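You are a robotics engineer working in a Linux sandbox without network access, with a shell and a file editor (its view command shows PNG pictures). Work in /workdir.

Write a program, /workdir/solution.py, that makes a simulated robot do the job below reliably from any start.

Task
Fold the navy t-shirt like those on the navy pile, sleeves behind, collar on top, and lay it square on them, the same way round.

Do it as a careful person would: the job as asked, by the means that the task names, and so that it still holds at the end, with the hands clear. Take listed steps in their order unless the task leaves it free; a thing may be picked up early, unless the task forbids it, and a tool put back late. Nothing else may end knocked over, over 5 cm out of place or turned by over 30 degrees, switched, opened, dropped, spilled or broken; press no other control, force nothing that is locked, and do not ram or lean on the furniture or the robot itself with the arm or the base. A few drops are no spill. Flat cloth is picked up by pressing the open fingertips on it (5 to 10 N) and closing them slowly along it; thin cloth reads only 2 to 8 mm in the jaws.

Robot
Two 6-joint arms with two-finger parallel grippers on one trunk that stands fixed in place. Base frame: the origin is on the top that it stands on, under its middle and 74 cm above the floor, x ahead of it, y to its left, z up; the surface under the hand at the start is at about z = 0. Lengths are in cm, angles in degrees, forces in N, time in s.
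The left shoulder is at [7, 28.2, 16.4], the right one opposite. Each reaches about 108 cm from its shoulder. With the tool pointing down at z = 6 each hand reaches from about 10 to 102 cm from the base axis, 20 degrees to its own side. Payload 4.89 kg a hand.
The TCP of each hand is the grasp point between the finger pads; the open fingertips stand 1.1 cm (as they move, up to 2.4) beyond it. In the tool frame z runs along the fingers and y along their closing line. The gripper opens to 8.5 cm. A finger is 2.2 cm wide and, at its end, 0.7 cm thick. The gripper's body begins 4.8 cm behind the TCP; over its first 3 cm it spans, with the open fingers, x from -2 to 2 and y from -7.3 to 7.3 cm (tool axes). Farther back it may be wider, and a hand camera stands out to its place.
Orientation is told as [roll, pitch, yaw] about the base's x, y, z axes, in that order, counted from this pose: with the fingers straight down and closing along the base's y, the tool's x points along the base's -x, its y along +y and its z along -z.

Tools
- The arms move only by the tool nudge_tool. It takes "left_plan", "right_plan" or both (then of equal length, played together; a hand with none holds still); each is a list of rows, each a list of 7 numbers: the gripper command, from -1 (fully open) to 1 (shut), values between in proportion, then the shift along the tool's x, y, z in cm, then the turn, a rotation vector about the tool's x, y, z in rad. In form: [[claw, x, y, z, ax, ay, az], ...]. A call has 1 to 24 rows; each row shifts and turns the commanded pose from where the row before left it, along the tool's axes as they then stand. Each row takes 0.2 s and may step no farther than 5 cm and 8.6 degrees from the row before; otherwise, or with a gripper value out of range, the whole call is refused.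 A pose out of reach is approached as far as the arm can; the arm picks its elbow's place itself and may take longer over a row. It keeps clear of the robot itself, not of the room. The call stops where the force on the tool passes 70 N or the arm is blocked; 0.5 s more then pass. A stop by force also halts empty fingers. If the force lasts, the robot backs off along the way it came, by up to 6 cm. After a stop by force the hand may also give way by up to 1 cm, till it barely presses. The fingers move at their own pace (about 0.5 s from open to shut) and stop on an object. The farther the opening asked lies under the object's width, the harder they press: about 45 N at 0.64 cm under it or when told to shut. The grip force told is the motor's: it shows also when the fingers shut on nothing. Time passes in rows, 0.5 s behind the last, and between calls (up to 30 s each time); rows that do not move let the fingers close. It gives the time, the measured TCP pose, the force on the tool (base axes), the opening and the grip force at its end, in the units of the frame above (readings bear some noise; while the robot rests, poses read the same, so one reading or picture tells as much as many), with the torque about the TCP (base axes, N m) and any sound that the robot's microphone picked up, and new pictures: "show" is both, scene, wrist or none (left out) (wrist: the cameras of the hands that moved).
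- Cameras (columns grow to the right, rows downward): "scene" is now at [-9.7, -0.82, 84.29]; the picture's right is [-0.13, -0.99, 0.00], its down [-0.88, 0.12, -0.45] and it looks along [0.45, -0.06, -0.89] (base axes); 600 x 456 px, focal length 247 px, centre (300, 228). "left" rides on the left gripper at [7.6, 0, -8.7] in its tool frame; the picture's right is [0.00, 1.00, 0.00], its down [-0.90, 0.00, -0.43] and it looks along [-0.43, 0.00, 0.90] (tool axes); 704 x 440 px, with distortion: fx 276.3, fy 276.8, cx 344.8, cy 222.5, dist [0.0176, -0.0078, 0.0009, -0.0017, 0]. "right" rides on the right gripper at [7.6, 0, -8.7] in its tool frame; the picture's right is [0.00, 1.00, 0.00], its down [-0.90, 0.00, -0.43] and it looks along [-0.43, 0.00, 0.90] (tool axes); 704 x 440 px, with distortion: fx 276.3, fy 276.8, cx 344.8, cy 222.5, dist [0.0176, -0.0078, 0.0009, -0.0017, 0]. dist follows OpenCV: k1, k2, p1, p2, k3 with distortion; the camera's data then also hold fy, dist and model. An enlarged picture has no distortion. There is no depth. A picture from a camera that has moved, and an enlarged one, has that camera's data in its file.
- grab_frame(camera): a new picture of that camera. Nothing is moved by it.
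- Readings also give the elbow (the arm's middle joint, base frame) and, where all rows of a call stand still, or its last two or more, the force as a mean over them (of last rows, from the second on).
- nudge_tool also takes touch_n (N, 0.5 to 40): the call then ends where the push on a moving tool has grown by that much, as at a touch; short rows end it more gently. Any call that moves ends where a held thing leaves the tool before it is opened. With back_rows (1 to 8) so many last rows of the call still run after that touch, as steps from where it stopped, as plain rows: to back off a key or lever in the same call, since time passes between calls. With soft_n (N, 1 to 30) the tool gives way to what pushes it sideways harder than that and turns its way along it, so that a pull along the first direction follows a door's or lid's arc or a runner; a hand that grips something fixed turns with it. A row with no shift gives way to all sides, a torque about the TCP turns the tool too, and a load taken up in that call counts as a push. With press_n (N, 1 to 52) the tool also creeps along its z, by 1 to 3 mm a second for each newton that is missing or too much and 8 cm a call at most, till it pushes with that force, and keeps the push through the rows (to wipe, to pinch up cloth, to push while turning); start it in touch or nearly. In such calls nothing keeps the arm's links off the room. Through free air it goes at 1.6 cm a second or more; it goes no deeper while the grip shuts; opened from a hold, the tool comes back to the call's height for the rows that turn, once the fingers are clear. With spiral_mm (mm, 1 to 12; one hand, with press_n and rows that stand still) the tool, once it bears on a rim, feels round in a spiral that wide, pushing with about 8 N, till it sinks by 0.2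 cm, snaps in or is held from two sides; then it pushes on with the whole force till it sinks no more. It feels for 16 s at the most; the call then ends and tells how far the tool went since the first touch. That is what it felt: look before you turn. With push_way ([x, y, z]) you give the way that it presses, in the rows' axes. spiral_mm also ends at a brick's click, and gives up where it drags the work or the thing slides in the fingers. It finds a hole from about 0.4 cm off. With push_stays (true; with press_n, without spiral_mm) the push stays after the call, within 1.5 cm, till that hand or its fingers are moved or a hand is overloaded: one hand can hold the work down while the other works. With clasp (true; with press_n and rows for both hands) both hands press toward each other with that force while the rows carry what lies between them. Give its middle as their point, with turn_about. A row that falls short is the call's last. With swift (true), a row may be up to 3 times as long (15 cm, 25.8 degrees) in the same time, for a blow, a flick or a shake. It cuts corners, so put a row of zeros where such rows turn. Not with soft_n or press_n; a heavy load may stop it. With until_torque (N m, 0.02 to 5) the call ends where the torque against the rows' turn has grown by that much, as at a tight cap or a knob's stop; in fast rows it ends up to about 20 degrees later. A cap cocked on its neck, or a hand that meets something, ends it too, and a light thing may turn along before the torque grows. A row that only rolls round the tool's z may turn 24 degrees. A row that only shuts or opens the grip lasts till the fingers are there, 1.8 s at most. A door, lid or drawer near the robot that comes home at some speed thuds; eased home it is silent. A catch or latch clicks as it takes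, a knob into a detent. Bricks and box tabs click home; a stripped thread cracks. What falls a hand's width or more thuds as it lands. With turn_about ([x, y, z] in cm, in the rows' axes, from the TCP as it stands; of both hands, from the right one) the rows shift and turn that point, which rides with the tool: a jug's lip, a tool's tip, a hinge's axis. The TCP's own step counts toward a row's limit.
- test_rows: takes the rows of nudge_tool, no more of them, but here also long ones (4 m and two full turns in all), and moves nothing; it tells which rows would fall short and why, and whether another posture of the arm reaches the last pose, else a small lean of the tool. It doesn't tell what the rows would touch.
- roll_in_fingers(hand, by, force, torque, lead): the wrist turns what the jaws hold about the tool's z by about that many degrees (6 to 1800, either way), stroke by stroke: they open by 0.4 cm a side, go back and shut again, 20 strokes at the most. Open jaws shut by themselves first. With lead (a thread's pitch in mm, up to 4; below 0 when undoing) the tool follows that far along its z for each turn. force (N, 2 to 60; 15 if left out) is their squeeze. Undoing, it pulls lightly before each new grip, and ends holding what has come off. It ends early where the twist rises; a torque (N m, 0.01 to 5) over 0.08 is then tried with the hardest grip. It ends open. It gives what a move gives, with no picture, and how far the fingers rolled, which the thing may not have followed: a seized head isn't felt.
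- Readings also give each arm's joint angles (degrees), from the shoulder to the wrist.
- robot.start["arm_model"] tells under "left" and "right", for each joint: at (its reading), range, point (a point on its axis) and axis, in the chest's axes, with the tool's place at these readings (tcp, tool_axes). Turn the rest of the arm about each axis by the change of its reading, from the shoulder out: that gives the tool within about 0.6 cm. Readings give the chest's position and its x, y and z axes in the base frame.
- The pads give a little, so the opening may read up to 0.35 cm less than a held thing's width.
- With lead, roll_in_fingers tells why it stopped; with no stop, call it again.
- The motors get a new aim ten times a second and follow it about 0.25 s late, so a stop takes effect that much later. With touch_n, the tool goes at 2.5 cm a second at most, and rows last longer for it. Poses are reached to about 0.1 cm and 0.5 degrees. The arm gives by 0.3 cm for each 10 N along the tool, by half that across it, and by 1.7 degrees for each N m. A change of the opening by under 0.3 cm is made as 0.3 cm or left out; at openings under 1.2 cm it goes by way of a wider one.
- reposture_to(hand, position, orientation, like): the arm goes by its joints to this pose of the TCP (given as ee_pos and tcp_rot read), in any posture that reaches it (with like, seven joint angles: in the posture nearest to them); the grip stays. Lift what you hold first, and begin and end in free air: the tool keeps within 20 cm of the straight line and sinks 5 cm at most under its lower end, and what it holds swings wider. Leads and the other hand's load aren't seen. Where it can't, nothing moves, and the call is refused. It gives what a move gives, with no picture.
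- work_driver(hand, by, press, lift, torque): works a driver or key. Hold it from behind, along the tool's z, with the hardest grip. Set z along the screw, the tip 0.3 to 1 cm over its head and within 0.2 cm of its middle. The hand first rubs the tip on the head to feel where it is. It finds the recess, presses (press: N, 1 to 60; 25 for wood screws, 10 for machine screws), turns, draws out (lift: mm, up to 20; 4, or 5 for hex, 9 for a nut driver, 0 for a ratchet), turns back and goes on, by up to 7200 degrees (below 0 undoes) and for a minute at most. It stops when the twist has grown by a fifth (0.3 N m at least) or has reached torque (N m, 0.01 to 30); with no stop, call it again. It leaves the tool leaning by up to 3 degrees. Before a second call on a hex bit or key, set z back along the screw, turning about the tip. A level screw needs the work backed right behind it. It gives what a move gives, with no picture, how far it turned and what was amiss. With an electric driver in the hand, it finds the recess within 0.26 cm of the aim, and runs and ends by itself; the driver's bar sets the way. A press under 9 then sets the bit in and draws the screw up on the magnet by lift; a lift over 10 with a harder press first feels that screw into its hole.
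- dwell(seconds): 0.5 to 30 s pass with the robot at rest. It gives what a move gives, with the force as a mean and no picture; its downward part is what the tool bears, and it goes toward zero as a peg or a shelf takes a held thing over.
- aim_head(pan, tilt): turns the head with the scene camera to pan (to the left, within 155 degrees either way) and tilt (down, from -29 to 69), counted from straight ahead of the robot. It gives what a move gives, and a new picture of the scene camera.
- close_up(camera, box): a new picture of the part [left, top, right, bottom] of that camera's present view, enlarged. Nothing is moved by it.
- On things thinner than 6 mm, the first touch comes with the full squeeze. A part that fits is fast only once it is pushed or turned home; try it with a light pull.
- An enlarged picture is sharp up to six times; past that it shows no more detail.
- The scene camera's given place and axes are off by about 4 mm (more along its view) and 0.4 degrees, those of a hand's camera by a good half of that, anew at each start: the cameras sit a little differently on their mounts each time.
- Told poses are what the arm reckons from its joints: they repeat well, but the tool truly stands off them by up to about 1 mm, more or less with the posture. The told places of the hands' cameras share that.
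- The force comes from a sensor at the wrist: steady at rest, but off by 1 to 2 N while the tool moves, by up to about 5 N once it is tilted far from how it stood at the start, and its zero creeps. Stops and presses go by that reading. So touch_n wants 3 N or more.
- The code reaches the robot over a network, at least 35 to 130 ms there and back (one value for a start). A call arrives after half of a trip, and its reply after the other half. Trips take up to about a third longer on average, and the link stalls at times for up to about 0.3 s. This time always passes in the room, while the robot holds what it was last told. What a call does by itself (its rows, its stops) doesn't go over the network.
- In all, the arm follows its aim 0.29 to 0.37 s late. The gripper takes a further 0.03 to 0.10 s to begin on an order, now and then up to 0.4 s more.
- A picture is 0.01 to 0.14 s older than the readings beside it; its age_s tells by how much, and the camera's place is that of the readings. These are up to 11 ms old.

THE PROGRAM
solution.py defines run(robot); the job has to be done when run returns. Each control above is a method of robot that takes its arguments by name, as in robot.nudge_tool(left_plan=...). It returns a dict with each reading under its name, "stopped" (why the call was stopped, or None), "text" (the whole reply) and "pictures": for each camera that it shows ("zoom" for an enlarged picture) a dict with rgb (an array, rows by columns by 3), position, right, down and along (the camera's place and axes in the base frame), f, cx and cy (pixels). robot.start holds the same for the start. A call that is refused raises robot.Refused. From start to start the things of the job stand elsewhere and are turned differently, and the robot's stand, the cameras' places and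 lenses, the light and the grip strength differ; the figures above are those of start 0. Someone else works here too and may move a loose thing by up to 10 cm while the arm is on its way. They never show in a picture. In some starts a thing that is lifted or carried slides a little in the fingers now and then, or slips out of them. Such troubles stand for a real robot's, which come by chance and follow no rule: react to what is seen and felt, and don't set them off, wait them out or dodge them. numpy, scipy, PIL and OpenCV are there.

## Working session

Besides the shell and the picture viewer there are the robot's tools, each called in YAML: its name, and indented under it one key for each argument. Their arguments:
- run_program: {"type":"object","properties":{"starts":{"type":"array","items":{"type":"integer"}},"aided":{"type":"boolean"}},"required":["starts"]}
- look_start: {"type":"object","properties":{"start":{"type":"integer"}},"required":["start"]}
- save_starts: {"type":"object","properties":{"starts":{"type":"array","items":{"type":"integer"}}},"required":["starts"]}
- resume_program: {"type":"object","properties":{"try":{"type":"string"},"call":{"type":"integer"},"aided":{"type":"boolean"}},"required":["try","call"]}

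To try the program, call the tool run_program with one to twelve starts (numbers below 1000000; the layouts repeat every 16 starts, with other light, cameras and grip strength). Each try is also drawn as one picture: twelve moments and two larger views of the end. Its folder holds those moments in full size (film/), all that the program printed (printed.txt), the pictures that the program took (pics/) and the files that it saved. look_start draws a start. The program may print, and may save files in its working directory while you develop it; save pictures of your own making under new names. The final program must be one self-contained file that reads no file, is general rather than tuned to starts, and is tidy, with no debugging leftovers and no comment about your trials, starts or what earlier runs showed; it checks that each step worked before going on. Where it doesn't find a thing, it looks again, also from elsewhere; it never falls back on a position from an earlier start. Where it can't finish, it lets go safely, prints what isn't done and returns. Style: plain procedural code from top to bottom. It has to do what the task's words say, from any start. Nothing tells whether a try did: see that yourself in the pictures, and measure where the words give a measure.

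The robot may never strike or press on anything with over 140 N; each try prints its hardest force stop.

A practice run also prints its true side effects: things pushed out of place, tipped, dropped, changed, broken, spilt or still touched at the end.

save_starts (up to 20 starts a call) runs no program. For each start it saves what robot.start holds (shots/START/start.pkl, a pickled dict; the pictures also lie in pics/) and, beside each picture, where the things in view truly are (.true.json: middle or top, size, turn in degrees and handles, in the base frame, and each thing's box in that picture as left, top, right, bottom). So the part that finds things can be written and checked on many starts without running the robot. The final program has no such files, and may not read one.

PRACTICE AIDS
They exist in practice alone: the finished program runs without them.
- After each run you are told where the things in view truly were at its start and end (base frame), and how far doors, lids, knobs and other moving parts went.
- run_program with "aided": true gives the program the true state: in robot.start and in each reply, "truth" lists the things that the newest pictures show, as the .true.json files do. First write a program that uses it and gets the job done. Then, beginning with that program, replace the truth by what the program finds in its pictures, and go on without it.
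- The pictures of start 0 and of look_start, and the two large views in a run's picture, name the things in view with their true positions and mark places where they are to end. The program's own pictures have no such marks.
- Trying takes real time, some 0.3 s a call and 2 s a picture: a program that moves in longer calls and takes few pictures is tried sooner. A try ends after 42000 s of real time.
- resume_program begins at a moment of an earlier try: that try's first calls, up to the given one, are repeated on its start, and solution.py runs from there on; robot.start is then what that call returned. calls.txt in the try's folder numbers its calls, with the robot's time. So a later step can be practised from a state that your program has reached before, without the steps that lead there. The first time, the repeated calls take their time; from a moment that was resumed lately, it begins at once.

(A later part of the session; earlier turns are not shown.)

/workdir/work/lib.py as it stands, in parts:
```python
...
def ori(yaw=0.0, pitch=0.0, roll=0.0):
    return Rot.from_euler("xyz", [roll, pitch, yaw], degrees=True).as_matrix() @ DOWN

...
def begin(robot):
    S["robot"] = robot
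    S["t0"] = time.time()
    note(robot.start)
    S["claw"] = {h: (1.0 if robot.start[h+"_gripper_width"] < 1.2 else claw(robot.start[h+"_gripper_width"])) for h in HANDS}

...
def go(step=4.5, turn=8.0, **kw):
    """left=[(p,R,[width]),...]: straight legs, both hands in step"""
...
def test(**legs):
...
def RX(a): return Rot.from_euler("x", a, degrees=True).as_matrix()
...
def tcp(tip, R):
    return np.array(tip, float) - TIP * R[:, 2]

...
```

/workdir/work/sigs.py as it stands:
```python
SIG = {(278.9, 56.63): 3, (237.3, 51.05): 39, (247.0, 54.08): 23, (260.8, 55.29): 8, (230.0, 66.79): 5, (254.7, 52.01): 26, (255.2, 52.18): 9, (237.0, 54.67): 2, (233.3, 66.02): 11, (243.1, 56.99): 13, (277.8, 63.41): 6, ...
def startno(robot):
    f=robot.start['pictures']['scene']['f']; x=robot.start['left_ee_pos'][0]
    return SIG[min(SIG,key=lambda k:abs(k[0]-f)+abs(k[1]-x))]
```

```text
truly, at the end (base frame, cm): navy t-shirt middle [37.8, 2.0, 0.7], its own corners (two of the hem, then the upper outer ends) [[15.3, -6.0, 0.8], [15.2, 3.8, 1.2], [49.1, -2.7, 1.0], [49.3, 7.9, 1.4]], the middle of its top edge [57.8, 2.6, 0.2], 54% lying open; folded red t-shirt middle [36.5, 40.8, 3.1], turned -89.0 degrees; folded red t-shirt middle [36.9, 40.1, 1.0], turned -91.0 degrees; tissue paper pack middle [62.5, -41.0, 1.8], turned -90.0 degrees
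0, 38.6]
     right [48.38, 25.88, 2.56] [-0.1, -0.2, -0.1] F [-0.1, 2.2, 5.2] w 0.14 29.2 q [48.4, 51.3, 0.0, 63.2, 114.6, 90.2, 48.5]
   TRUE [38.1, 2.6, 0.2] [[15.0, -14.0, 0.2], [14.8, 16.6, 0.1], [49.6, 26.2, 0.1], [49.7, -22.5, 0.2]] [58.3, 2.8, 0.2] top 0.9 1.0
[over] t=9.5 real=278 stop=None
     left [16.26, 7.23, 3.26] [-14.9, 0.0, 0.0] F [0.9, 0.5, -0.7] w 0.14 29.8 q [44.0, -2.9, 0.0, 153.1, 160.7, 79.3, 44.9]
     right [48.4, -2.08, 3.23] [-14.8, 0.2, 0.0] F [-0.5, 1.2, 0.6] w 0.14 30.1 q [35.0, 30.0, 0.0, 99.8, 121.0, 102.0, 35.9]
   TRUE [37.9, -0.7, 0.4] [[15.0, -14.2, 0.2], [14.7, 6.6, 0.9], [49.6, -2.4, 0.8], [49.7, -22.4, 0.2]] [58.0, 2.8, 0.2] top 2.6 0.8
[away] t=13.2 real=377 stop=None
     left [23.94, 3.02, 11.98] [0.0, 0.1, -0.1] F [0.2, -0.2, -0.4] w 8.53 0.1 q [47.1, -1.6, 0.0, 127.0, 125.3, 90.0, 47.0]
     right [55.71, 0.09, 14.03] [-0.1, 0.0, 0.0] F [0.0, -0.1, -0.1] w 8.53 0.1 q [28.4, 25.4, 0.0, 89.5, 114.8, 90.1, 28.4]
   TRUE [37.9, -0.8, 0.4] [[15.4, -14.7, 0.2], [15.2, 3.4, 1.5], [49.4, -2.6, 0.7], [49.8, -22.4, 0.2]] [58.0, 3.0, 0.2] top 2.1 0.78
   TRUE [37.9, -0.8, 0.4] [[15.4, -14.7, 0.2], [15.2, 3.4, 1.5], [49.4, -2.6, 0.7], [49.8, -22.4, 0.2]] [58.0, 3.0, 0.2] top 2.1 0.78
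every row is in reach
[pinch] t=17.8 real=481 stop=None
     left [16.73, -12.91, 2.57] [-0.4, -0.2, -0.1] F [0.1, -2.2, 5.2] w 0.0 23.7 q [65.1, 23.9, 0.0, 112.8, 137.2, 90.0, 65.0]
     right [48.64, -21.05, 2.58] [0.5, -0.2, 0.0] F [0.7, -1.5, 4.1] w 0.14 28.8 q [9.6, 15.1, 0.0, 126.5, 141.9, 89.6, 9.6]
   TRUE [37.9, -1.2, 0.4] [[15.3, -14.1, 0.3], [15.1, 3.5, 1.4], [49.2, -3.2, 0.7], [49.8, -21.3, 0.1]] [57.9, 2.3, 0.2] top 1.9 0.78
[over] t=20.7 real=573 stop=None
     left [16.7, -0.92, 3.3] [15.3, 0.0, 0.3] F [-0.1, -0.5, 0.9] w 0.0 24.1 q [62.3, 16.1, 0.0, 120.0, 122.4, 97.0, 63.4]
     right [48.49, 7.24, 3.43] [14.7, 0.3, 0.0] F [0.7, -0.4, 1.4] w 0.14 28.4 q [32.6, 30.2, 0.0, 104.6, 142.7, 77.5, 33.5]
   TRUE [37.8, 2.1, 0.7] [[15.3, -6.0, 0.8], [15.1, 3.5, 1.4], [49.0, -2.5, 1.1], [49.6, 7.7, 1.0]] [57.8, 2.6, 0.2] top 2.7 0.53
[away] t=24.6 real=635 stop=None
     left [24.46, 4.03, 12.05] [0.0, 0.1, 0.0] F [-0.3, -0.4, -0.4] w 8.53 0.0 q [45.5, -2.7, 0.0, 127.8, 125.1, 89.9, 45.5]
     right [55.94, 1.05, 13.99] [0.4, 0.1, 0.0] F [-0.2, 0.3, -0.1] w 8.5 0.0 q [28.9, 26.3, 0.0, 88.3, 114.7, 89.6, 28.8]
   TRUE [37.8, 2.0, 0.7] [[15.3, -6.0, 0.8], [15.2, 3.8, 1.2], [49.1, -2.7, 1.0], [49.3, 7.9, 1.4]] [57.8, 2.6, 0.2] top 2.7 0.54

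start 32: the program ran to its end; ended at 25 s after 12 calls; force stops 0; side effects: none; picture: runs/006_start32/film.png
truly, at the start (base frame, cm): navy t-shirt middle [38.1, 2.0, 0.2], its own corners (two of the hem, then the upper outer ends) [[15.0, -14.7, 0.2], [15.0, 18.6, 0.2], [49.6, 27.2, 0.3], [49.6, -23.2, 0.3]], the middle of its top edge [58.4, 2.0, 0.2], 100% lying open; folded red t-shirt middle [36.5, 40.8, 3.1], turned -89.0 degrees; folded red t-shirt middle [36.9, 40.1, 1.0], turned -91.0 degrees; mailing bags pack middle [62.5, 45.0, 1.8], turned -90.0 degrees; tissue paper pack middle [62.5, -41.0, 1.8], turned -90.0 degrees; folded navy t-shirt middle [32.2, -34.9, 5.2], turned -105.0 degrees; folded navy t-shirt middle [32.0, -35.4, 3.1], turned -103.0 degrees
truly, at the end (base frame, cm): navy t-shirt middle [38.0, 2.3, 0.2], its own corners (two of the hem, then the upper outer ends) [[15.1, -14.3, 0.2], [15.0, 18.6, 0.2], [49.3, 27.0, 0.1], [49.4, -22.4, 0.1]], the middle of its top edge [58.2, 2.3, 0.2], 100% lying open; folded red t-shirt middle [36.5, 40.8, 3.1], turned -89.0 degrees; folded red t-shirt middle [36.9, 40.1, 1.0], turned -91.0 degrees; folded navy t-shirt middle [32.2, -34.9, 5.2], turned -105.0 degrees; folded navy t-shirt middle [32.0, -35.4, 3.1], turned -103.0 degrees; folded navy t-shirt middle [32.4, -35.9, 1.0], turned -106.0 degrees; tissue paper pack middle [62.5, -41.0, 1.8], turned -90.0 degrees
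 140.8, 89.9, 36.7]
     right [48.42, 26.82, 2.62] [0.3, -0.1, -0.1] F [0.5, 2.2, 6.0] w 0.0 18.8 q [48.8, 52.3, 0.0, 61.2, 113.8, 89.9, 48.8]
   TRUE [38.1, 3.2, 0.2] [[14.9, -13.4, 0.2], [15.0, 18.6, 0.1], [49.6, 27.1, 0.1], [49.6, -21.9, 0.2]] [58.3, 3.3, 0.2] top 1.2 1.0
[over] t=9.4 real=232 stop=None
     left [16.26, 5.71, 3.16] [0.0, 0.0, 0.0] F [0.3, 0.1, -0.3] w 0.0 19.0 q [53.4, 2.6, 0.0, 140.9, 143.5, 90.0, 53.4]
     right [48.51, -3.62, 3.27] [-0.3, 0.0, 0.0] F [-0.1, 0.1, 0.0] w 0.0 19.5 q [28.6, 24.8, 0.0, 109.8, 134.5, 90.2, 28.7]
   TRUE [38.1, 3.2, 0.2] [[14.9, -13.4, 0.2], [15.2, 19.5, 0.2], [49.3, 27.9, 0.1], [49.6, -21.9, 0.2]] [58.3, 3.3, 0.2] top 0.9 1.0
[away] t=13.2 real=291 stop=None
     left [24.04, 3.01, 11.99] [-0.2, 0.1, 0.0] F [0.7, -0.4, -0.8] w 8.53 0.1 q [46.8, -1.6, 0.0, 127.0, 125.5, 89.7, 46.8]
     right [55.7, 0.04, 13.94] [-0.5, 0.0, 0.0] F [-0.2, -0.2, 0.0] w 8.53 0.1 q [28.5, 25.5, 0.0, 89.5, 114.7, 90.4, 28.5]
   TRUE [38.1, 3.2, 0.2] [[14.9, -13.4, 0.2], [15.2, 19.5, 0.2], [49.3, 27.9, 0.1], [49.6, -21.9, 0.2]] [58.3, 3.3, 0.2] top 0.9 1.0
   TRUE [38.1, 3.2, 0.2] [[14.9, -13.4, 0.2], [15.2, 19.5, 0.2], [49.3, 27.9, 0.1], [49.6, -21.9, 0.2]] [58.3, 3.3, 0.2] top 0.9 1.0
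every row is in reach
[pinch] t=17.9 real=413 stop=None
     left [16.13, -12.42, 2.59] [-0.1, 0.0, 0.1] F [0.2, -2.3, 5.1] w 0.0 19.4 q [65.4, 23.4, 0.0, 113.5, 137.0, 90.0, 65.5]
     right [48.45, -21.36, 2.59] [0.2, -0.1, 0.4] F [0.2, -1.6, 5.9] w 0.0 17.1 q [9.3, 14.7, 0.0, 126.8, 141.7, 89.8, 8.9]
   TRUE [38.0, 2.3, 0.2] [[14.9, -13.4, 0.1], [15.0, 18.6, 0.2], [49.3, 27.0, 0.1], [49.7, -21.6, 0.1]] [58.2, 2.3, 0.2] top 1.1 1.0
[over] t=20.9 real=463 stop=None
     left [16.25, -0.18, 3.2] [0.1, 0.0, 0.1] F [0.2, -0.5, -1.1] w 0.0 19.2 q [58.4, 9.7, 0.0, 132.2, 141.9, 90.1, 58.5]
     right [48.51, 8.84, 3.51] [0.0, 0.4, -0.1] F [0.4, -0.2, 0.6] w 0.0 17.3 q [38.3, 34.2, 0.0, 93.2, 127.1, 89.7, 38.4]
   TRUE [38.0, 2.3, 0.2] [[15.1, -14.3, 0.2], [15.0, 18.6, 0.2], [49.3, 27.0, 0.1], [49.4, -22.4, 0.1]] [58.2, 2.3, 0.2] top 0.9 1.0
[away] t=24.9 real=496 stop=None
     left [23.89, 4.21, 11.94] [0.1, 0.0, 0.1] F [-0.4, -0.7, -0.5] w 8.53 0.0 q [46.0, -3.2, 0.0, 128.5, 125.3, 90.0, 46.1]
     right [55.68, 1.33, 14.06] [0.0, -0.2, 0.0] F [0.1, 0.4, -0.2] w 8.53 0.0 q [29.4, 26.3, 0.0, 88.2, 114.7, 90.1, 29.4]
   TRUE [38.0, 2.3, 0.2] [[15.1, -14.3, 0.2], [15.0, 18.6, 0.2], [49.3, 27.0, 0.1], [49.4, -22.4, 0.1]] [58.2, 2.3, 0.2] top 0.9 1.0

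start 34: the program ran to its end; ended at 16 s after 7 calls; force stops 0; side effects: none; picture: runs/006_start34/film.png
truly, at the start (base frame, cm): navy t-shirt middle [38.1, 2.0, 0.2], its own corners (two of the hem, then the upper outer ends) [[15.0, -14.7, 0.2], [15.0, 18.6, 0.2], [49.6, 27.2, 0.3], [49.6, -23.2, 0.3]], the middle of its top edge [58.4, 2.0, 0.2], 100% lying open; mailing bags pack middle [62.5, 45.0, 1.8], turned -90.0 degrees; folded navy t-shirt middle [34.6, -39.6, 5.2], turned -102.0 degrees; tissue paper pack middle [62.5, -41.0, 1.8], turned -90.0 degrees; folded navy t-shirt middle [34.4, -40.2, 3.1], turned -101.0 degrees; folded navy t-shirt middle [34.8, -40.7, 1.0], turned -103.0 degrees; folded red t-shirt middle [36.5, 40.8, 3.1], turned -89.0 degrees; folded red t-shirt middle [36.9, 40.1, 1.0], turned -91.0 degrees
truly, at the end (base frame, cm): navy t-shirt middle [37.9, -1.1, 0.4], its own corners (two of the hem, then the upper outer ends) [[15.0, -14.6, 0.2], [16.3, 5.2, 2.1], [49.9, -3.4, 0.8], [49.7, -22.5, 0.2]], the middle of its top edge [58.0, 2.8, 0.2], 77% lying open; folded red t-shirt middle [36.5, 40.8, 3.1], turned -89.0 degrees; folded red t-shirt middle [36.9, 40.1, 1.0], turned -91.0 degrees; tissue paper pack middle [62.5, -41.0, 1.8], turned -90.0 degrees; folded navy t-shirt middle [34.6, -39.6, 5.2], turned -102.0 degrees; folded navy t-shirt middle [34.4, -40.2, 3.1], turned -101.0 degrees
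34 {'hem': 'x', 'p': 2.0, 'w': 3.0, 'sp': 3.0, 'tilt': 25, 'roll': 0, 'h': 1.0, 'slv': 'y', 'wo': 1.8}
   TRUE [38.1, 2.0, 0.2] [[15.0, -14.7, 0.2], [15.0, 18.6, 0.2], [49.6, 27.2, 0.3], [49.6, -23.2, 0.3]] [58.4, 2.0, 0.2] top 0.8 1.0
every row is in reach
[pinch] t=7.1 real=152 stop=None
     left [17.02, 17.2, 2.8] [-0.1, -24.8, 90.1] F [-1.9, 1.1, 7.1] w 0.23 31.7 q [51.1, 0.5, 0.0, 141.1, 121.9, 105.3, 143.9]
     right [48.4, 24.84, 2.62] [0.2, -0.3, 0.0] F [-0.1, 1.6, 5.7] w 0.29 31.7 q [47.9, 50.0, 0.0, 65.7, 116.1, 90.1, 47.9]
   TRUE [38.0, 2.6, 0.2] [[14.9, -14.2, 0.2], [16.5, 18.3, 0.1], [49.6, 24.9, 0.6], [49.7, -22.5, 0.3]] [58.2, 2.8, 0.2] top 1.7 1.0
[over] t=10.0 real=372 stop=None
     left [16.99, 3.56, 3.17] [0.1, -45.1, 89.8] F [-0.2, 0.8, 2.1] w 0.23 31.2 q [65.2, 27.2, 0.0, 106.7, 91.6, 107.4, 161.8]
     right [48.28, -1.66, 3.15] [-0.1, 0.3, 0.0] F [-0.5, 1.0, 1.8] w 0.29 31.5 q [30.4, 26.2, 0.0, 107.7, 133.6, 89.9, 30.4]
   TRUE [37.9, -1.2, 0.4] [[15.0, -14.6, 0.2], [16.4, 5.5, 0.9], [49.5, -1.6, 1.1], [49.7, -22.5, 0.2]] [58.0, 2.7, 0.2] top 2.5 0.76
[away] t=15.6 real=471 stop=None
     left [23.97, 2.99, 11.99] [0.1, 0.0, 0.2] F [0.2, 0.0, -0.2] w 8.51 0.1 q [47.1, -1.5, 0.0, 126.9, 125.3, 90.0, 47.3]
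     right [55.71, 0.07, 13.97] [-0.1, 0.1, 0.0] F [-0.3, 0.1, -0.2] w 8.48 0.1 q [28.3, 25.4, 0.0, 89.6, 114.9, 90.0, 28.3]
   TRUE [37.9, -1.1, 0.4] [[15.0, -14.6, 0.2], [16.3, 5.2, 2.1], [49.9, -3.4, 0.8], [49.7, -22.5, 0.2]] [58.0, 2.8, 0.2] top 3.0 0.77
   TRUE [37.9, -1.1, 0.4] [[15.0, -14.6, 0.2], [16.3, 5.2, 2.1], [49.9, -3.4, 0.8], [49.7, -22.5, 0.2]] [58.0, 2.8, 0.2] top 3.0 0.77
left hand would fall short: row 7, 8, 9, 10, 11 (row 7: the arm would meet the robot's body; short by 0.6 cm and 1.0 degrees; another posture of the arm reaches the last pose)
```

```bash
cd /workdir; ls -l --time-style=full-iso runs/006_start*/solution.py | awk '{print $7,$9}'; ls runs/006_start0/pics/*.png | xargs -n1 basename | tr '\n' ' '; cat > work/crop.py <<'E'
import sys,cv2,numpy as np
cols=int(sys.argv[1]); x0,y0,x1,y1=map(int,sys.argv[2].split(',')); sc=float(sys.argv[3]); ims=[]
for f in sys.argv[4:]:
    im=cv2.imread(f)
    if im is None: continue
    im=cv2.resize(im[y0:y1,x0:x1],None,fx=sc,fy=sc,interpolation=cv2.INTER_CUBIC if sc>1 else cv2.INTER_AREA)
    im=(255*(im/255.)**0.7).astype(np.uint8)
    cv2.putText(im,f.split('/')[1].replace('start','')+' '+f.split('/')[-1][:-4],(5,14),0,0.5,(0,255,255),1); ims.append(im)
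ims+=[ims[0]*0]*(-len(ims)%cols)
cv2.imwrite('work/v.png',np.vstack([np.hstack(ims[i:i+cols]) for i in range(0,len(ims),cols)]))
E
python3 work/crop.py 4 190,0,510,260 1.2 $(for s in 0 2 10 13 16 23 26 29; do echo runs/006_start$s/pics/012_left.png runs/006_start$s/pics/012_right.png; done)
```

```text
03:40:21.801354129 runs/006_start0/solution.py
03:40:47.163823920 runs/006_start10/solution.py
03:40:45.402998160 runs/006_start13/solution.py
03:40:20.602987512 runs/006_start16/solution.py
03:40:47.316836179 runs/006_start18/solution.py
03:40:21.214742550 runs/006_start2/solution.py
03:40:46.116033080 runs/006_start23/solution.py
03:40:22.044846193 runs/006_start26/solution.py
03:40:21.565839811 runs/006_start29/solution.py
03:40:21.863837714 runs/006_start32/solution.py
03:40:46.961381565 runs/006_start34/solution.py
03:40:46.620721611 runs/006_start7/solution.py
000_left.png 000_right.png 000_scene.png 003_left.png 003_right.png 005_left.png 005_right.png 008_left.png 008_right.png 008_scene.png 011_left.png 011_right.png 012_left.png 012_right.png 015_left.png 015_right.png 015_scene.png [ WARN:0@0.111] global loadsave.cpp:275 findDecoder imread_('runs/006_start16/pics/012_left.png'): can't open/read file: check file path/integrity
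[ WARN:0@0.111] global loadsave.cpp:275 findDecoder imread_('runs/006_start16/pics/012_right.png'): can't open/read file: check file path/integrity
```

View /workdir/work/v.png

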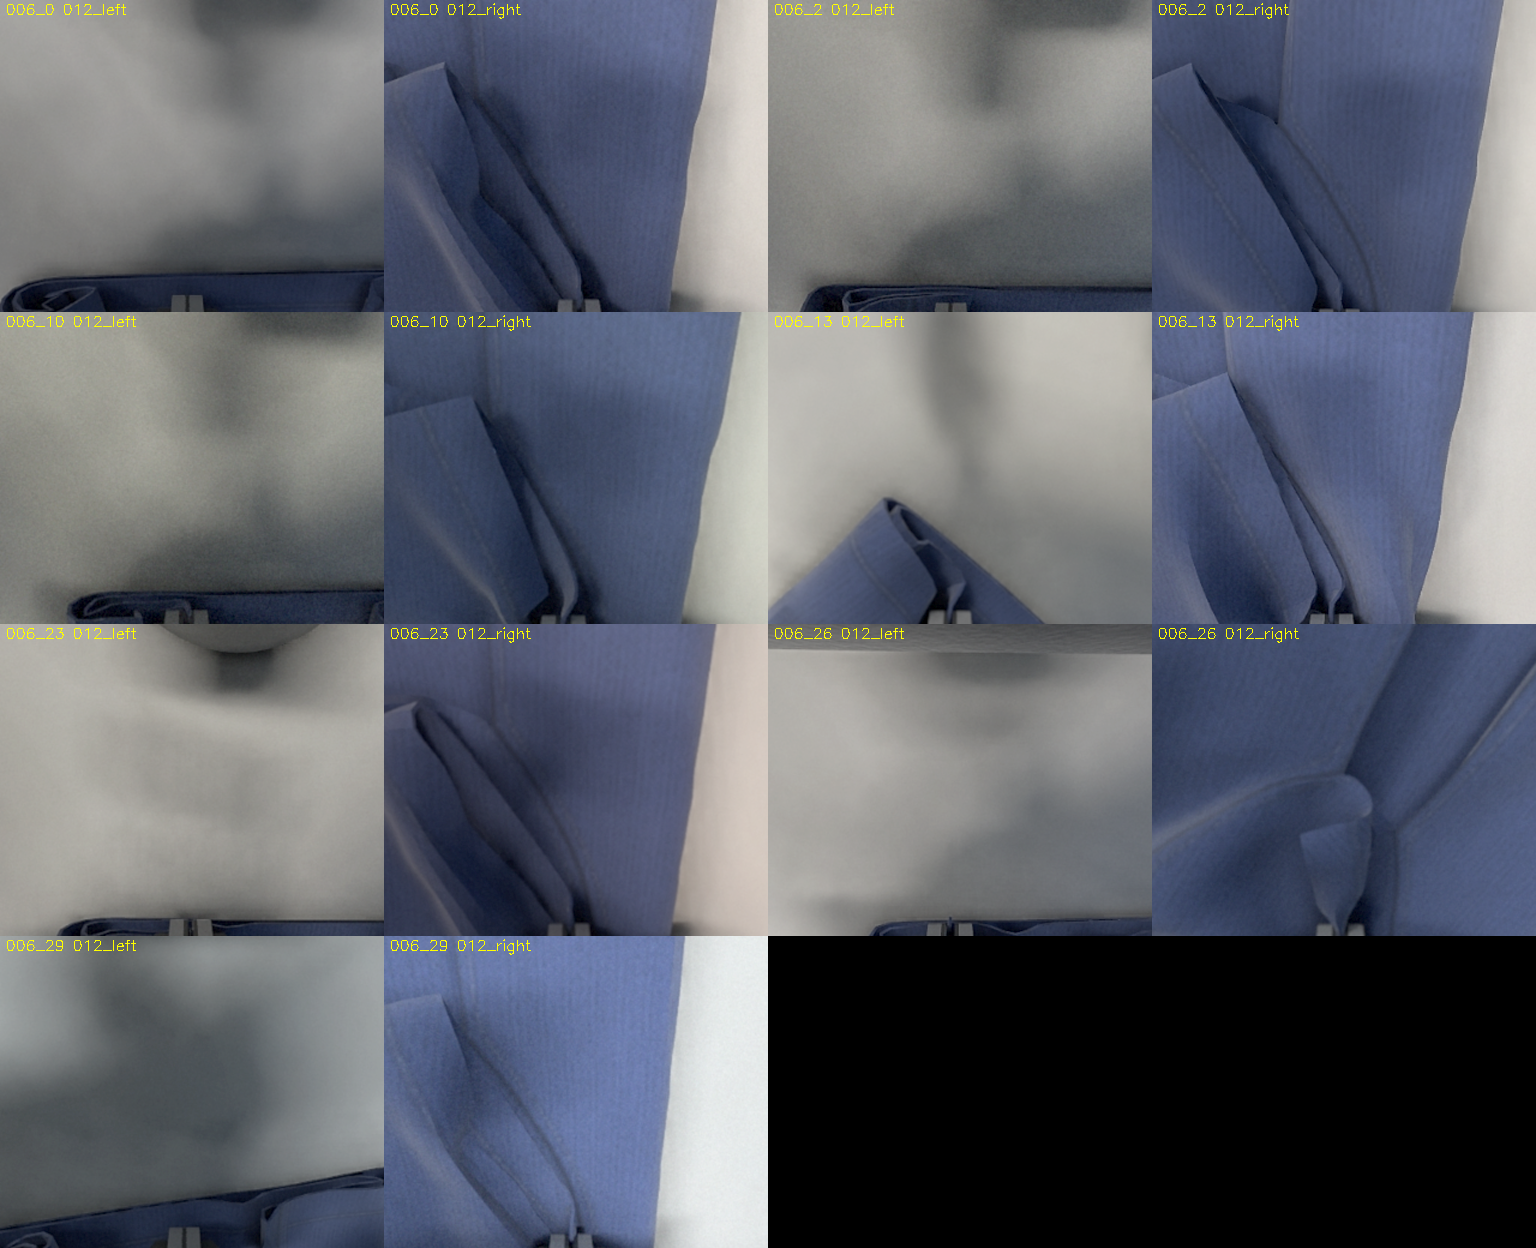

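```bash
cd /workdir; python3 work/crop.py 4 170,0,530,290 1.05 $(for s in 0 2 10 13 16 23 26 29; do ls runs/006_start$s/pics/*left.png | tail -1;  ls runs/006_start$s/pics/*right.png | tail -1; done)
```

```text
(no output)
```

View /workdir/work/v.png

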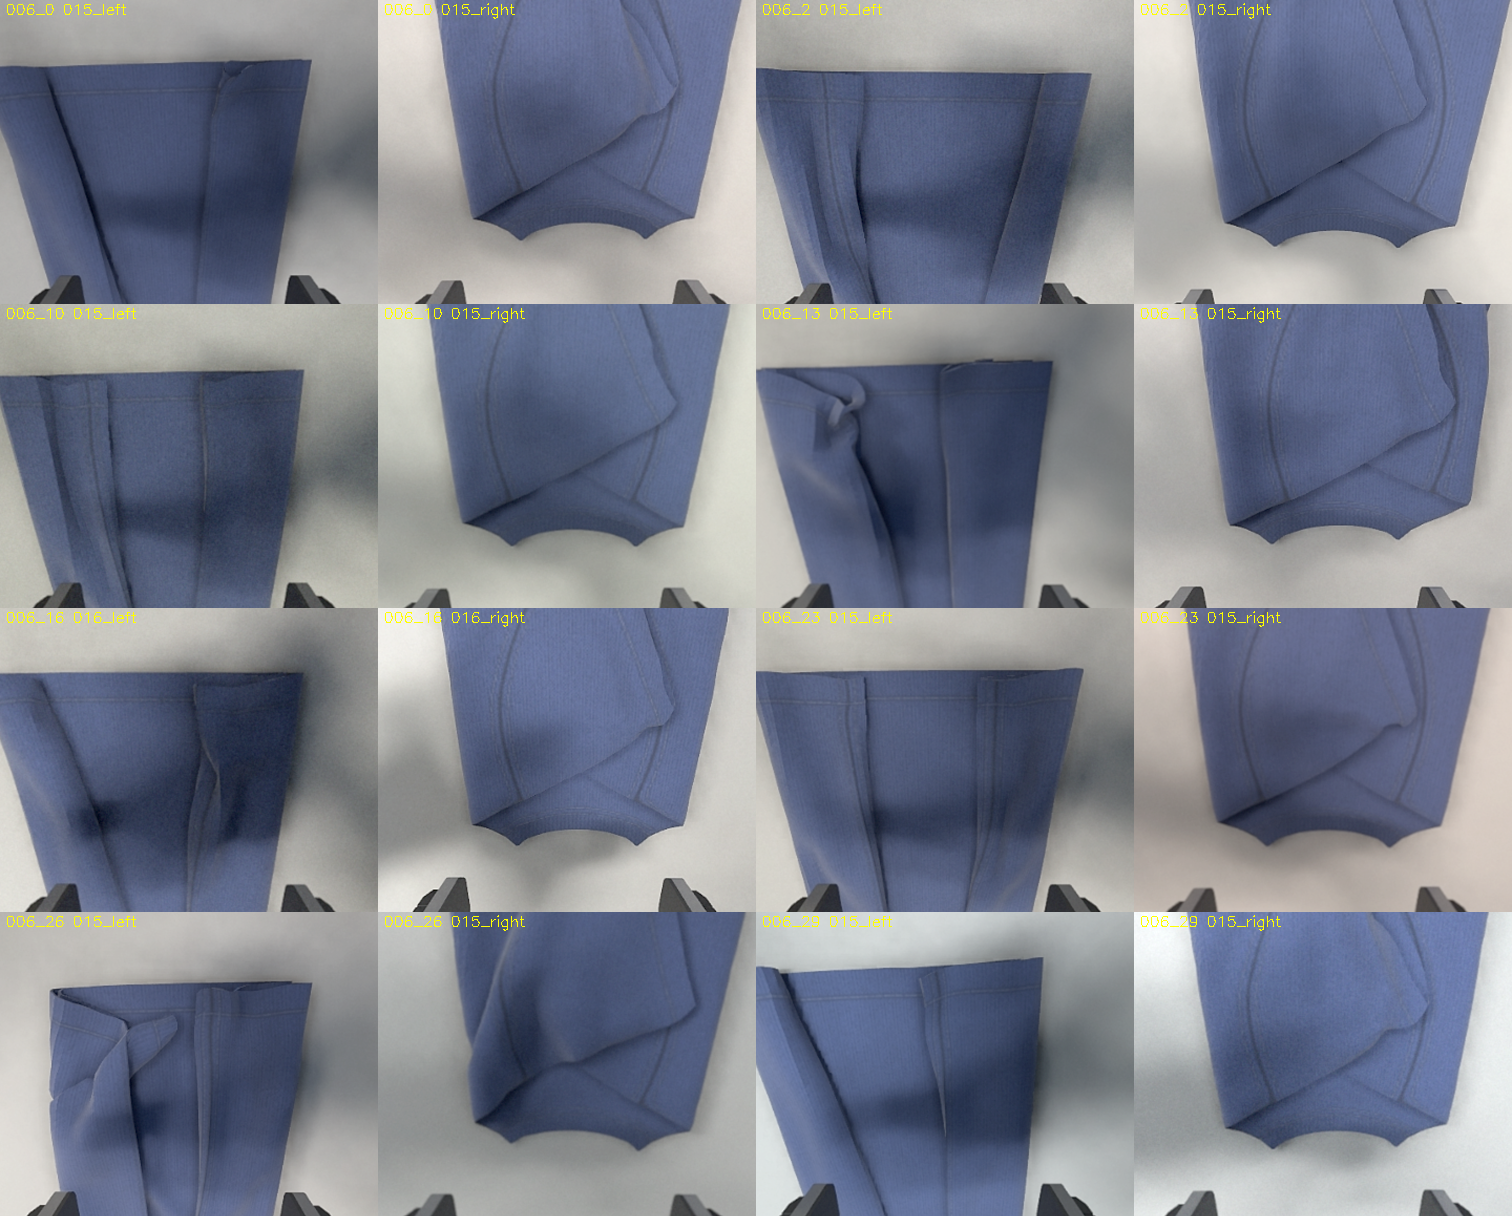

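```bash
cd /workdir; cat >> work/lib.py <<'E'

import builtins
def print(*a):
    with open("log.txt", "a") as f:
        builtins.print(*a, file=f)
UP = np.array([0, 0, 1.0])
def unit(a):
    return np.array([np.cos(np.radians(a)), np.sin(np.radians(a)), 0.0])
def about(axis, deg):
    return Rot.from_rotvec(np.array(axis, float) * np.radians(deg)).as_matrix()
def ok(**legs):
    t = test(**legs)["text"]
    return "every row" in t, t
E
cat > work/e5.py <<'E'
PILES = [(32.2,-34.9,-15),(36.5,-28.4,-6),(34.6,-39.6,-12),(26.6,-24.3,12),(26.6,-32.5,19),(29.7,-48.2,-15),(35.1,-27,-5),(37.2,-39.5,-12),(23.5,-22.7,-14),(27.7,-25.3,-10),(29.9,-35.4,21),(38.3,-39.4,-6),(31.4,-33.4,-1),(32.7,-40.5,-23),(24.2,-20.6,-19),(27.4,-25.9,1)]
def short(t):
    import re
    return re.sub(r"would fall short: |the arm would | and [0-9.]+ degrees|no clear posture reaches the last pose from here|another posture of the arm reaches the last pose|degrees about the base axes|it does with the tool ", "", t).replace("\n", " | ")[:230]
def run(robot):
    begin(robot)
    no = startno(robot)
    go(right=[([45,-20,25], ori(0))], left=[([45,20,25],ori(0))])
    L = [(12,15),(7,10),(7,15),(2,15),(-3,15),(-8,15)]
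    if no in (0, 2):
        s = 1 if no == 0 else -1
        for y0, hx in L:
            for near, far, m in (("left", "right", 1), ("right", "left", -1)):
                found = []
                for th in (0, 10, 20, 25, 30, 35):
                    for ts in (0, 15, 30):
                        R0, R1, Rs = ori(0, th), ori(0, 0), ori(0, ts)
                        P = lambda u, v, z: np.array([hx + u, y0 + s * v, z])
                        a = [([34, m * 18, 16], R0), (tcp(P(1.3, 15.6, 5), R0), R0), (tcp(P(1.3, 15.6, .3), R0), R0), (tcp(P(1.3, 13.6, .3), R0), R0), (tcp(P(1.3, 9.6, 3), ori(0, th * .7)), ori(0, th * .7)), (tcp(P(1.3, 5.6, 1), ori(0, th * .4)), ori(0, th * .4)), (tcp(P(1.3, 0, 1), ori(0, th * .4)), ori(0, th * .4))]
                        b = [([56, -m * 2, 18], Rs), (tcp(P(33.4, 24.8, 5), Rs), Rs), (tcp(P(33.4, 24.8, .3), Rs), Rs), (tcp(P(33.4, 22.8, .3), Rs), Rs), (tcp(P(33.4, 9.6, 9), Rs), Rs), (tcp(P(33.4, -3.6, 1), R1), R1), (tcp(P(33.4, -9, 1), R1), R1)]
                        g, t = ok(**{near: a, far: b})
                        if g:
                            found.append((th, ts)); break
                    if len(found) >= 2: break
                print("side", s, "y0", y0, "hx", hx, "near", near, found, "" if found else short(t))
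    if no == 7:
        for y0, hx in L:
            for rl, rr in ((0, 0), (8, 0), (15, 0), (15, 8), (20, 15), (-8, -8), (-15, -15), (25,25)):
                d = {}
                for h, s, ro in (("left", 1, rl), ("right", -1, rr)):
                    R = RX(ro) @ ori(-s * 90); R1 = ori(-s * 90)
                    P = lambda u, z: np.array([hx + u, y0 + s * 7.5, z])
                    d[h] = [([35, y0 + s * 10, 15], R1), (tcp(P(1, 5), R), R), (tcp(P(1, .3), R), R), (tcp(P(3, .3), R), R), (tcp(P(8, 8), R), R), (tcp(P(22, 14), R1), R1), (tcp(P(46, 1.5), R1), R1)]
                g, t = ok(**d)
                print("hem", y0, hx, rl, rr, "OK" if g else short(t))
                if g: break
    if no in (10, 13, 16, 18):
        for i in range(16)[(10, 13, 16, 18).index(no)::4]:
            cx, cy, a = PILES[i]
            C = np.array([cx, cy, 0]); e = unit(a); n = unit(a + 90)
            for dl in (-1, 1, 3, 5, 7):
                found = []
                for tilt in (0, 15, 30, 45, 60):
                    d = {}
                    for h, s in (("left", 1), ("right", -1)):
                        Rt = lambda k: about(n, k) @ ori(a - s * 90)
                        P = lambda u, z: C + (u - 11.45) * e + s * 7.5 * n + z * UP
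                        d[h] = [([42, s * 7.5, 28], ori(-s * 90)), (tcp(P(20, 30), Rt(tilt)), Rt(tilt)), (tcp(P(dl, 29), Rt(tilt)), Rt(tilt)), (tcp(P(dl + 1, 24), Rt(tilt)), Rt(tilt)), (tcp(P(11, 18), Rt(tilt * .8)), Rt(tilt * .8)), (tcp(P(20, 8.5), Rt(0)), Rt(0)), (tcp(P(26, 8.5), Rt(0)), Rt(0))]
                    g, t = ok(**d)
                    if g: found.append(tilt)
                print("pile", i, "dl", dl, found, "" if found else short(t))
                if len(found) >= 2: break
E
cat work/lib.py work/sigs.py work/e5.py > solution.py
```

```text
(no output)
```

run_program:
  starts: [0,2,7,10,13,16,18]

```text
start 0: the program ran to its end; ended at 13 s after 99 calls; force stops 0; side effects: none; picture: runs/007_start0/film.png
truly, at the start (base frame, cm): navy t-shirt middle [38.1, 2.0, 0.2], its own corners (two of the hem, then the upper outer ends) [[15.0, -14.7, 0.2], [15.0, 18.6, 0.2], [49.6, 27.2, 0.3], [49.6, -23.2, 0.3]], the middle of its top edge [58.4, 2.0, 0.2], 100% lying open; mailing bags pack middle [62.5, 45.0, 1.8], turned -90.0 degrees; folded red t-shirt middle [36.5, 40.8, 3.1], turned -89.0 degrees; folded navy t-shirt middle [32.2, -34.9, 5.2], turned -105.0 degrees; folded red t-shirt middle [36.9, 40.1, 1.0], turned -91.0 degrees; tissue paper pack middle [62.5, -41.0, 1.8], turned -90.0 degrees; folded navy t-shirt middle [32.0, -35.4, 3.1], turned -103.0 degrees; folded navy t-shirt middle [32.4, -35.9, 1.0], turned -106.0 degrees
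truly, at the end (base frame, cm): navy t-shirt middle [38.1, 2.0, 0.2], its own corners (two of the hem, then the upper outer ends) [[15.0, -14.7, 0.2], [15.0, 18.6, 0.2], [49.6, 27.2, 0.3], [49.6, -23.2, 0.3]], the middle of its top edge [58.4, 2.0, 0.2], 100% lying open; folded navy t-shirt middle [32.2, -34.9, 5.2], turned -105.0 degrees; folded navy t-shirt middle [32.0, -35.4, 3.1], turned -103.0 degrees; folded navy t-shirt middle [32.4, -35.9, 1.0], turned -106.0 degrees; folded red t-shirt middle [36.5, 40.8, 3.1], turned -89.0 degrees; folded red t-shirt middle [36.9, 40.1, 1.0], turned -91.0 degrees; tissue paper pack middle [62.5, -41.0, 1.8], turned -90.0 degrees; mailing bags pack middle [62.5, 45.0, 1.8], turned -90.0 degrees

start 2: the program ran to its end; ended at 6 s after 45 calls; force stops 0; side effects: none; picture: runs/007_start2/film.png
truly, at the start (base frame, cm): navy t-shirt middle [38.1, 2.0, 0.2], its own corners (two of the hem, then the upper outer ends) [[15.0, -14.7, 0.2], [15.0, 18.6, 0.2], [49.6, 27.2, 0.3], [49.6, -23.2, 0.3]], the middle of its top edge [58.4, 2.0, 0.2], 100% lying open; mailing bags pack middle [62.5, 45.0, 1.8], turned -90.0 degrees; folded red t-shirt middle [36.5, 40.8, 3.1], turned -89.0 degrees; folded red t-shirt middle [36.9, 40.1, 1.0], turned -91.0 degrees; tissue paper pack middle [62.5, -41.0, 1.8], turned -90.0 degrees; folded navy t-shirt middle [34.6, -39.6, 5.2], turned -102.0 degrees; folded navy t-shirt middle [34.4, -40.2, 3.1], turned -101.0 degrees; folded navy t-shirt middle [34.8, -40.7, 1.0], turned -103.0 degrees
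truly, at the end (base frame, cm): navy t-shirt middle [38.1, 2.0, 0.2], its own corners (two of the hem, then the upper outer ends) [[15.0, -14.7, 0.2], [15.0, 18.6, 0.2], [49.6, 27.2, 0.3], [49.6, -23.2, 0.3]], the middle of its top edge [58.4, 2.0, 0.2], 100% lying open; folded navy t-shirt middle [34.6, -39.6, 5.2], turned -102.0 degrees; folded navy t-shirt middle [34.4, -40.2, 3.1], turned -101.0 degrees; folded red t-shirt middle [36.5, 40.8, 3.1], turned -89.0 degrees; folded red t-shirt middle [36.9, 40.1, 1.0], turned -91.0 degrees; folded navy t-shirt middle [34.8, -40.7, 1.0], turned -103.0 degrees; tissue paper pack middle [62.5, -41.0, 1.8], turned -90.0 degrees; mailing bags pack middle [62.5, 45.0, 1.8], turned -90.0 degrees

start 7: the program ran to its end; ended at 2 s after 15 calls; force stops 0; side effects: none; picture: runs/007_start7/film.png
truly, at the start (base frame, cm): navy t-shirt middle [38.1, 2.0, 0.2], its own corners (two of the hem, then the upper outer ends) [[15.0, -14.7, 0.2], [15.0, 18.6, 0.2], [49.6, 27.2, 0.3], [49.6, -23.2, 0.3]], the middle of its top edge [58.4, 2.0, 0.2], 100% lying open; tissue paper pack middle [62.5, -41.0, 1.8], turned -90.0 degrees; folded navy t-shirt middle [37.2, -39.5, 5.2], turned -102.0 degrees; folded navy t-shirt middle [37.0, -40.1, 3.1], turned -101.0 degrees; folded navy t-shirt middle [37.4, -40.6, 1.0], turned -104.0 degrees; folded red t-shirt middle [36.5, 40.8, 3.1], turned -89.0 degrees; folded red t-shirt middle [36.9, 40.1, 1.0], turned -91.0 degrees; mailing bags pack middle [62.5, 45.0, 1.8], turned -90.0 degrees
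truly, at the end (base frame, cm): navy t-shirt middle [38.1, 2.0, 0.2], its own corners (two of the hem, then the upper outer ends) [[15.0, -14.7, 0.2], [15.0, 18.6, 0.2], [49.6, 27.2, 0.3], [49.6, -23.2, 0.3]], the middle of its top edge [58.4, 2.0, 0.2], 100% lying open; folded navy t-shirt middle [37.2, -39.5, 5.2], turned -102.0 degrees; folded navy t-shirt middle [37.0, -40.1, 3.1], turned -101.0 degrees; folded red t-shirt middle [36.5, 40.8, 3.1], turned -89.0 degrees; folded navy t-shirt middle [37.4, -40.6, 1.0], turned -104.0 degrees; folded red t-shirt middle [36.9, 40.1, 1.0], turned -91.0 degrees; tissue paper pack middle [62.5, -41.0, 1.8], turned -90.0 degrees; mailing bags pack middle [62.5, 45.0, 1.8], turned -90.0 degrees

start 10: the program ran to its end; ended at 9 s after 61 calls; force stops 0; side effects: none; picture: runs/007_start10/film.png
truly, at the start (base frame, cm): navy t-shirt middle [38.1, 2.0, 0.2], its own corners (two of the hem, then the upper outer ends) [[15.0, -14.7, 0.2], [15.0, 18.6, 0.2], [49.6, 27.2, 0.3], [49.6, -23.2, 0.3]], the middle of its top edge [58.4, 2.0, 0.2], 100% lying open; folded red t-shirt middle [36.5, 40.8, 3.1], turned -89.0 degrees; folded red t-shirt middle [36.9, 40.1, 1.0], turned -91.0 degrees; mailing bags pack middle [62.5, 45.0, 1.8], turned -90.0 degrees; tissue paper pack middle [62.5, -41.0, 1.8], turned -90.0 degrees; folded navy t-shirt middle [29.9, -35.4, 5.2], turned -69.0 degrees; folded navy t-shirt middle [29.8, -35.7, 3.1], turned -68.0 degrees; folded navy t-shirt middle [30.6, -35.8, 1.0], turned -70.0 degrees
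truly, at the end (base frame, cm): navy t-shirt middle [38.1, 2.0, 0.2], its own corners (two of the hem, then the upper outer ends) [[15.0, -14.7, 0.2], [15.0, 18.6, 0.2], [49.6, 27.2, 0.3], [49.6, -23.2, 0.3]], the middle of its top edge [58.4, 2.0, 0.2], 100% lying open; folded navy t-shirt middle [29.9, -35.4, 5.2], turned -69.0 degrees; folded navy t-shirt middle [29.8, -35.7, 3.1], turned -68.0 degrees; folded red t-shirt middle [36.5, 40.8, 3.1], turned -89.0 degrees; folded navy t-shirt middle [30.6, -35.8, 1.0], turned -70.0 degrees; folded red t-shirt middle [36.9, 40.1, 1.0], turned -91.0 degrees; tissue paper pack middle [62.5, -41.0, 1.8], turned -90.0 degrees; mailing bags pack middle [62.5, 45.0, 1.8], turned -90.0 degrees

start 13: the program ran to its end; ended at 4 s after 61 calls; force stops 0; side effects: none; picture: runs/007_start13/film.png
truly, at the start (base frame, cm): navy t-shirt middle [38.1, 2.0, 0.2], its own corners (two of the hem, then the upper outer ends) [[15.0, -14.7, 0.2], [15.0, 18.6, 0.2], [49.6, 27.2, 0.3], [49.6, -23.2, 0.3]], the middle of its top edge [58.4, 2.0, 0.2], 100% lying open; tissue paper pack middle [62.5, -41.0, 1.8], turned -90.0 degrees; mailing bags pack middle [62.5, 45.0, 1.8], turned -90.0 degrees; folded navy t-shirt middle [32.7, -40.5, 5.2], turned -113.0 degrees; folded red t-shirt middle [36.5, 40.8, 3.1], turned -89.0 degrees; folded red t-shirt middle [36.9, 40.1, 1.0], turned -91.0 degrees; folded navy t-shirt middle [32.4, -40.3, 3.1], turned -112.0 degrees; folded navy t-shirt middle [32.7, -40.8, 1.0], turned -115.0 degrees
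truly, at the end (base frame, cm): navy t-shirt middle [38.1, 2.0, 0.2], its own corners (two of the hem, then the upper outer ends) [[15.0, -14.7, 0.2], [15.0, 18.6, 0.2], [49.6, 27.2, 0.3], [49.6, -23.2, 0.3]], the middle of its top edge [58.4, 2.0, 0.2], 100% lying open; folded navy t-shirt middle [32.7, -40.5, 5.2], turned -113.0 degrees; folded red t-shirt middle [36.5, 40.8, 3.1], turned -89.0 degrees; folded red t-shirt middle [36.9, 40.1, 1.0], turned -91.0 degrees; folded navy t-shirt middle [32.4, -40.3, 3.1], turned -112.0 degrees; folded navy t-shirt middle [32.7, -40.8, 1.0], turned -115.0 degrees; tissue paper pack middle [62.5, -41.0, 1.8], turned -90.0 degrees; mailing bags pack middle [62.5, 45.0, 1.8], turned -90.0 degrees

start 16: the program ran to its end; ended at 5 s after 41 calls; force stops 0; side effects: none; picture: runs/007_start16/film.png
truly, at the start (base frame, cm): navy t-shirt middle [38.1, 2.0, 0.2], its own corners (two of the hem, then the upper outer ends) [[15.0, -14.7, 0.2], [15.0, 18.6, 0.2], [49.6, 27.2, 0.3], [49.6, -23.2, 0.3]], the middle of its top edge [58.4, 2.0, 0.2], 100% lying open; mailing bags pack middle [62.5, 45.0, 1.8], turned -90.0 degrees; tissue paper pack middle [62.5, -41.0, 1.8], turned -90.0 degrees; folded red t-shirt middle [36.5, 40.8, 3.1], turned -89.0 degrees; folded navy t-shirt middle [32.2, -34.9, 5.2], turned -105.0 degrees; folded red t-shirt middle [36.9, 40.1, 1.0], turned -91.0 degrees; folded navy t-shirt middle [32.0, -35.4, 3.1], turned -103.0 degrees
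truly, at the end (base frame, cm): navy t-shirt middle [38.1, 2.0, 0.2], its own corners (two of the hem, then the upper outer ends) [[15.0, -14.7, 0.2], [15.0, 18.6, 0.2], [49.6, 27.2, 0.3], [49.6, -23.2, 0.3]], the middle of its top edge [58.4, 2.0, 0.2], 100% lying open; folded navy t-shirt middle [32.2, -34.9, 5.2], turned -105.0 degrees; folded navy t-shirt middle [32.0, -35.4, 3.1], turned -103.0 degrees; folded navy t-shirt middle [32.4, -35.9, 1.0], turned -106.0 degrees; folded red t-shirt middle [36.5, 40.8, 3.1], turned -89.0 degrees; folded red t-shirt middle [36.9, 40.1, 1.0], turned -91.0 degrees; tissue paper pack middle [62.5, -41.0, 1.8], turned -90.0 degrees; mailing bags pack middle [62.5, 45.0, 1.8], turned -90.0 degrees

start 18: the program ran to its end; ended at 6 s after 61 calls; force stops 0; side effects: none; picture: runs/007_start18/film.png
truly, at the start (base frame, cm): navy t-shirt middle [38.1, 2.0, 0.2], its own corners (two of the hem, then the upper outer ends) [[15.0, -14.7, 0.2], [15.0, 18.6, 0.2], [49.6, 27.2, 0.3], [49.6, -23.2, 0.3]], the middle of its top edge [58.4, 2.0, 0.2], 100% lying open; tissue paper pack middle [62.5, -41.0, 1.8], turned -90.0 degrees; mailing bags pack middle [62.5, 45.0, 1.8], turned -90.0 degrees; folded red t-shirt middle [36.5, 40.8, 3.1], turned -89.0 degrees; folded red t-shirt middle [36.9, 40.1, 1.0], turned -91.0 degrees; folded navy t-shirt middle [34.6, -39.6, 5.2], turned -102.0 degrees; folded navy t-shirt middle [34.4, -40.2, 3.1], turned -101.0 degrees; folded navy t-shirt middle [34.8, -40.7, 1.0], turned -103.0 degrees
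truly, at the end (base frame, cm): navy t-shirt middle [38.1, 2.0, 0.2], its own corners (two of the hem, then the upper outer ends) [[15.0, -14.7, 0.2], [15.0, 18.6, 0.2], [49.6, 27.2, 0.3], [49.6, -23.2, 0.3]], the middle of its top edge [58.4, 2.0, 0.2], 100% lying open; folded navy t-shirt middle [34.6, -39.6, 5.2], turned -102.0 degrees; folded navy t-shirt middle [34.4, -40.2, 3.1], turned -101.0 degrees; folded red t-shirt middle [36.5, 40.8, 3.1], turned -89.0 degrees; folded red t-shirt middle [36.9, 40.1, 1.0], turned -91.0 degrees; folded navy t-shirt middle [34.8, -40.7, 1.0], turned -103.0 degrees; tissue paper pack middle [62.5, -41.0, 1.8], turned -90.0 degrees; mailing bags pack middle [62.5, 45.0, 1.8], turned -90.0 degrees
```

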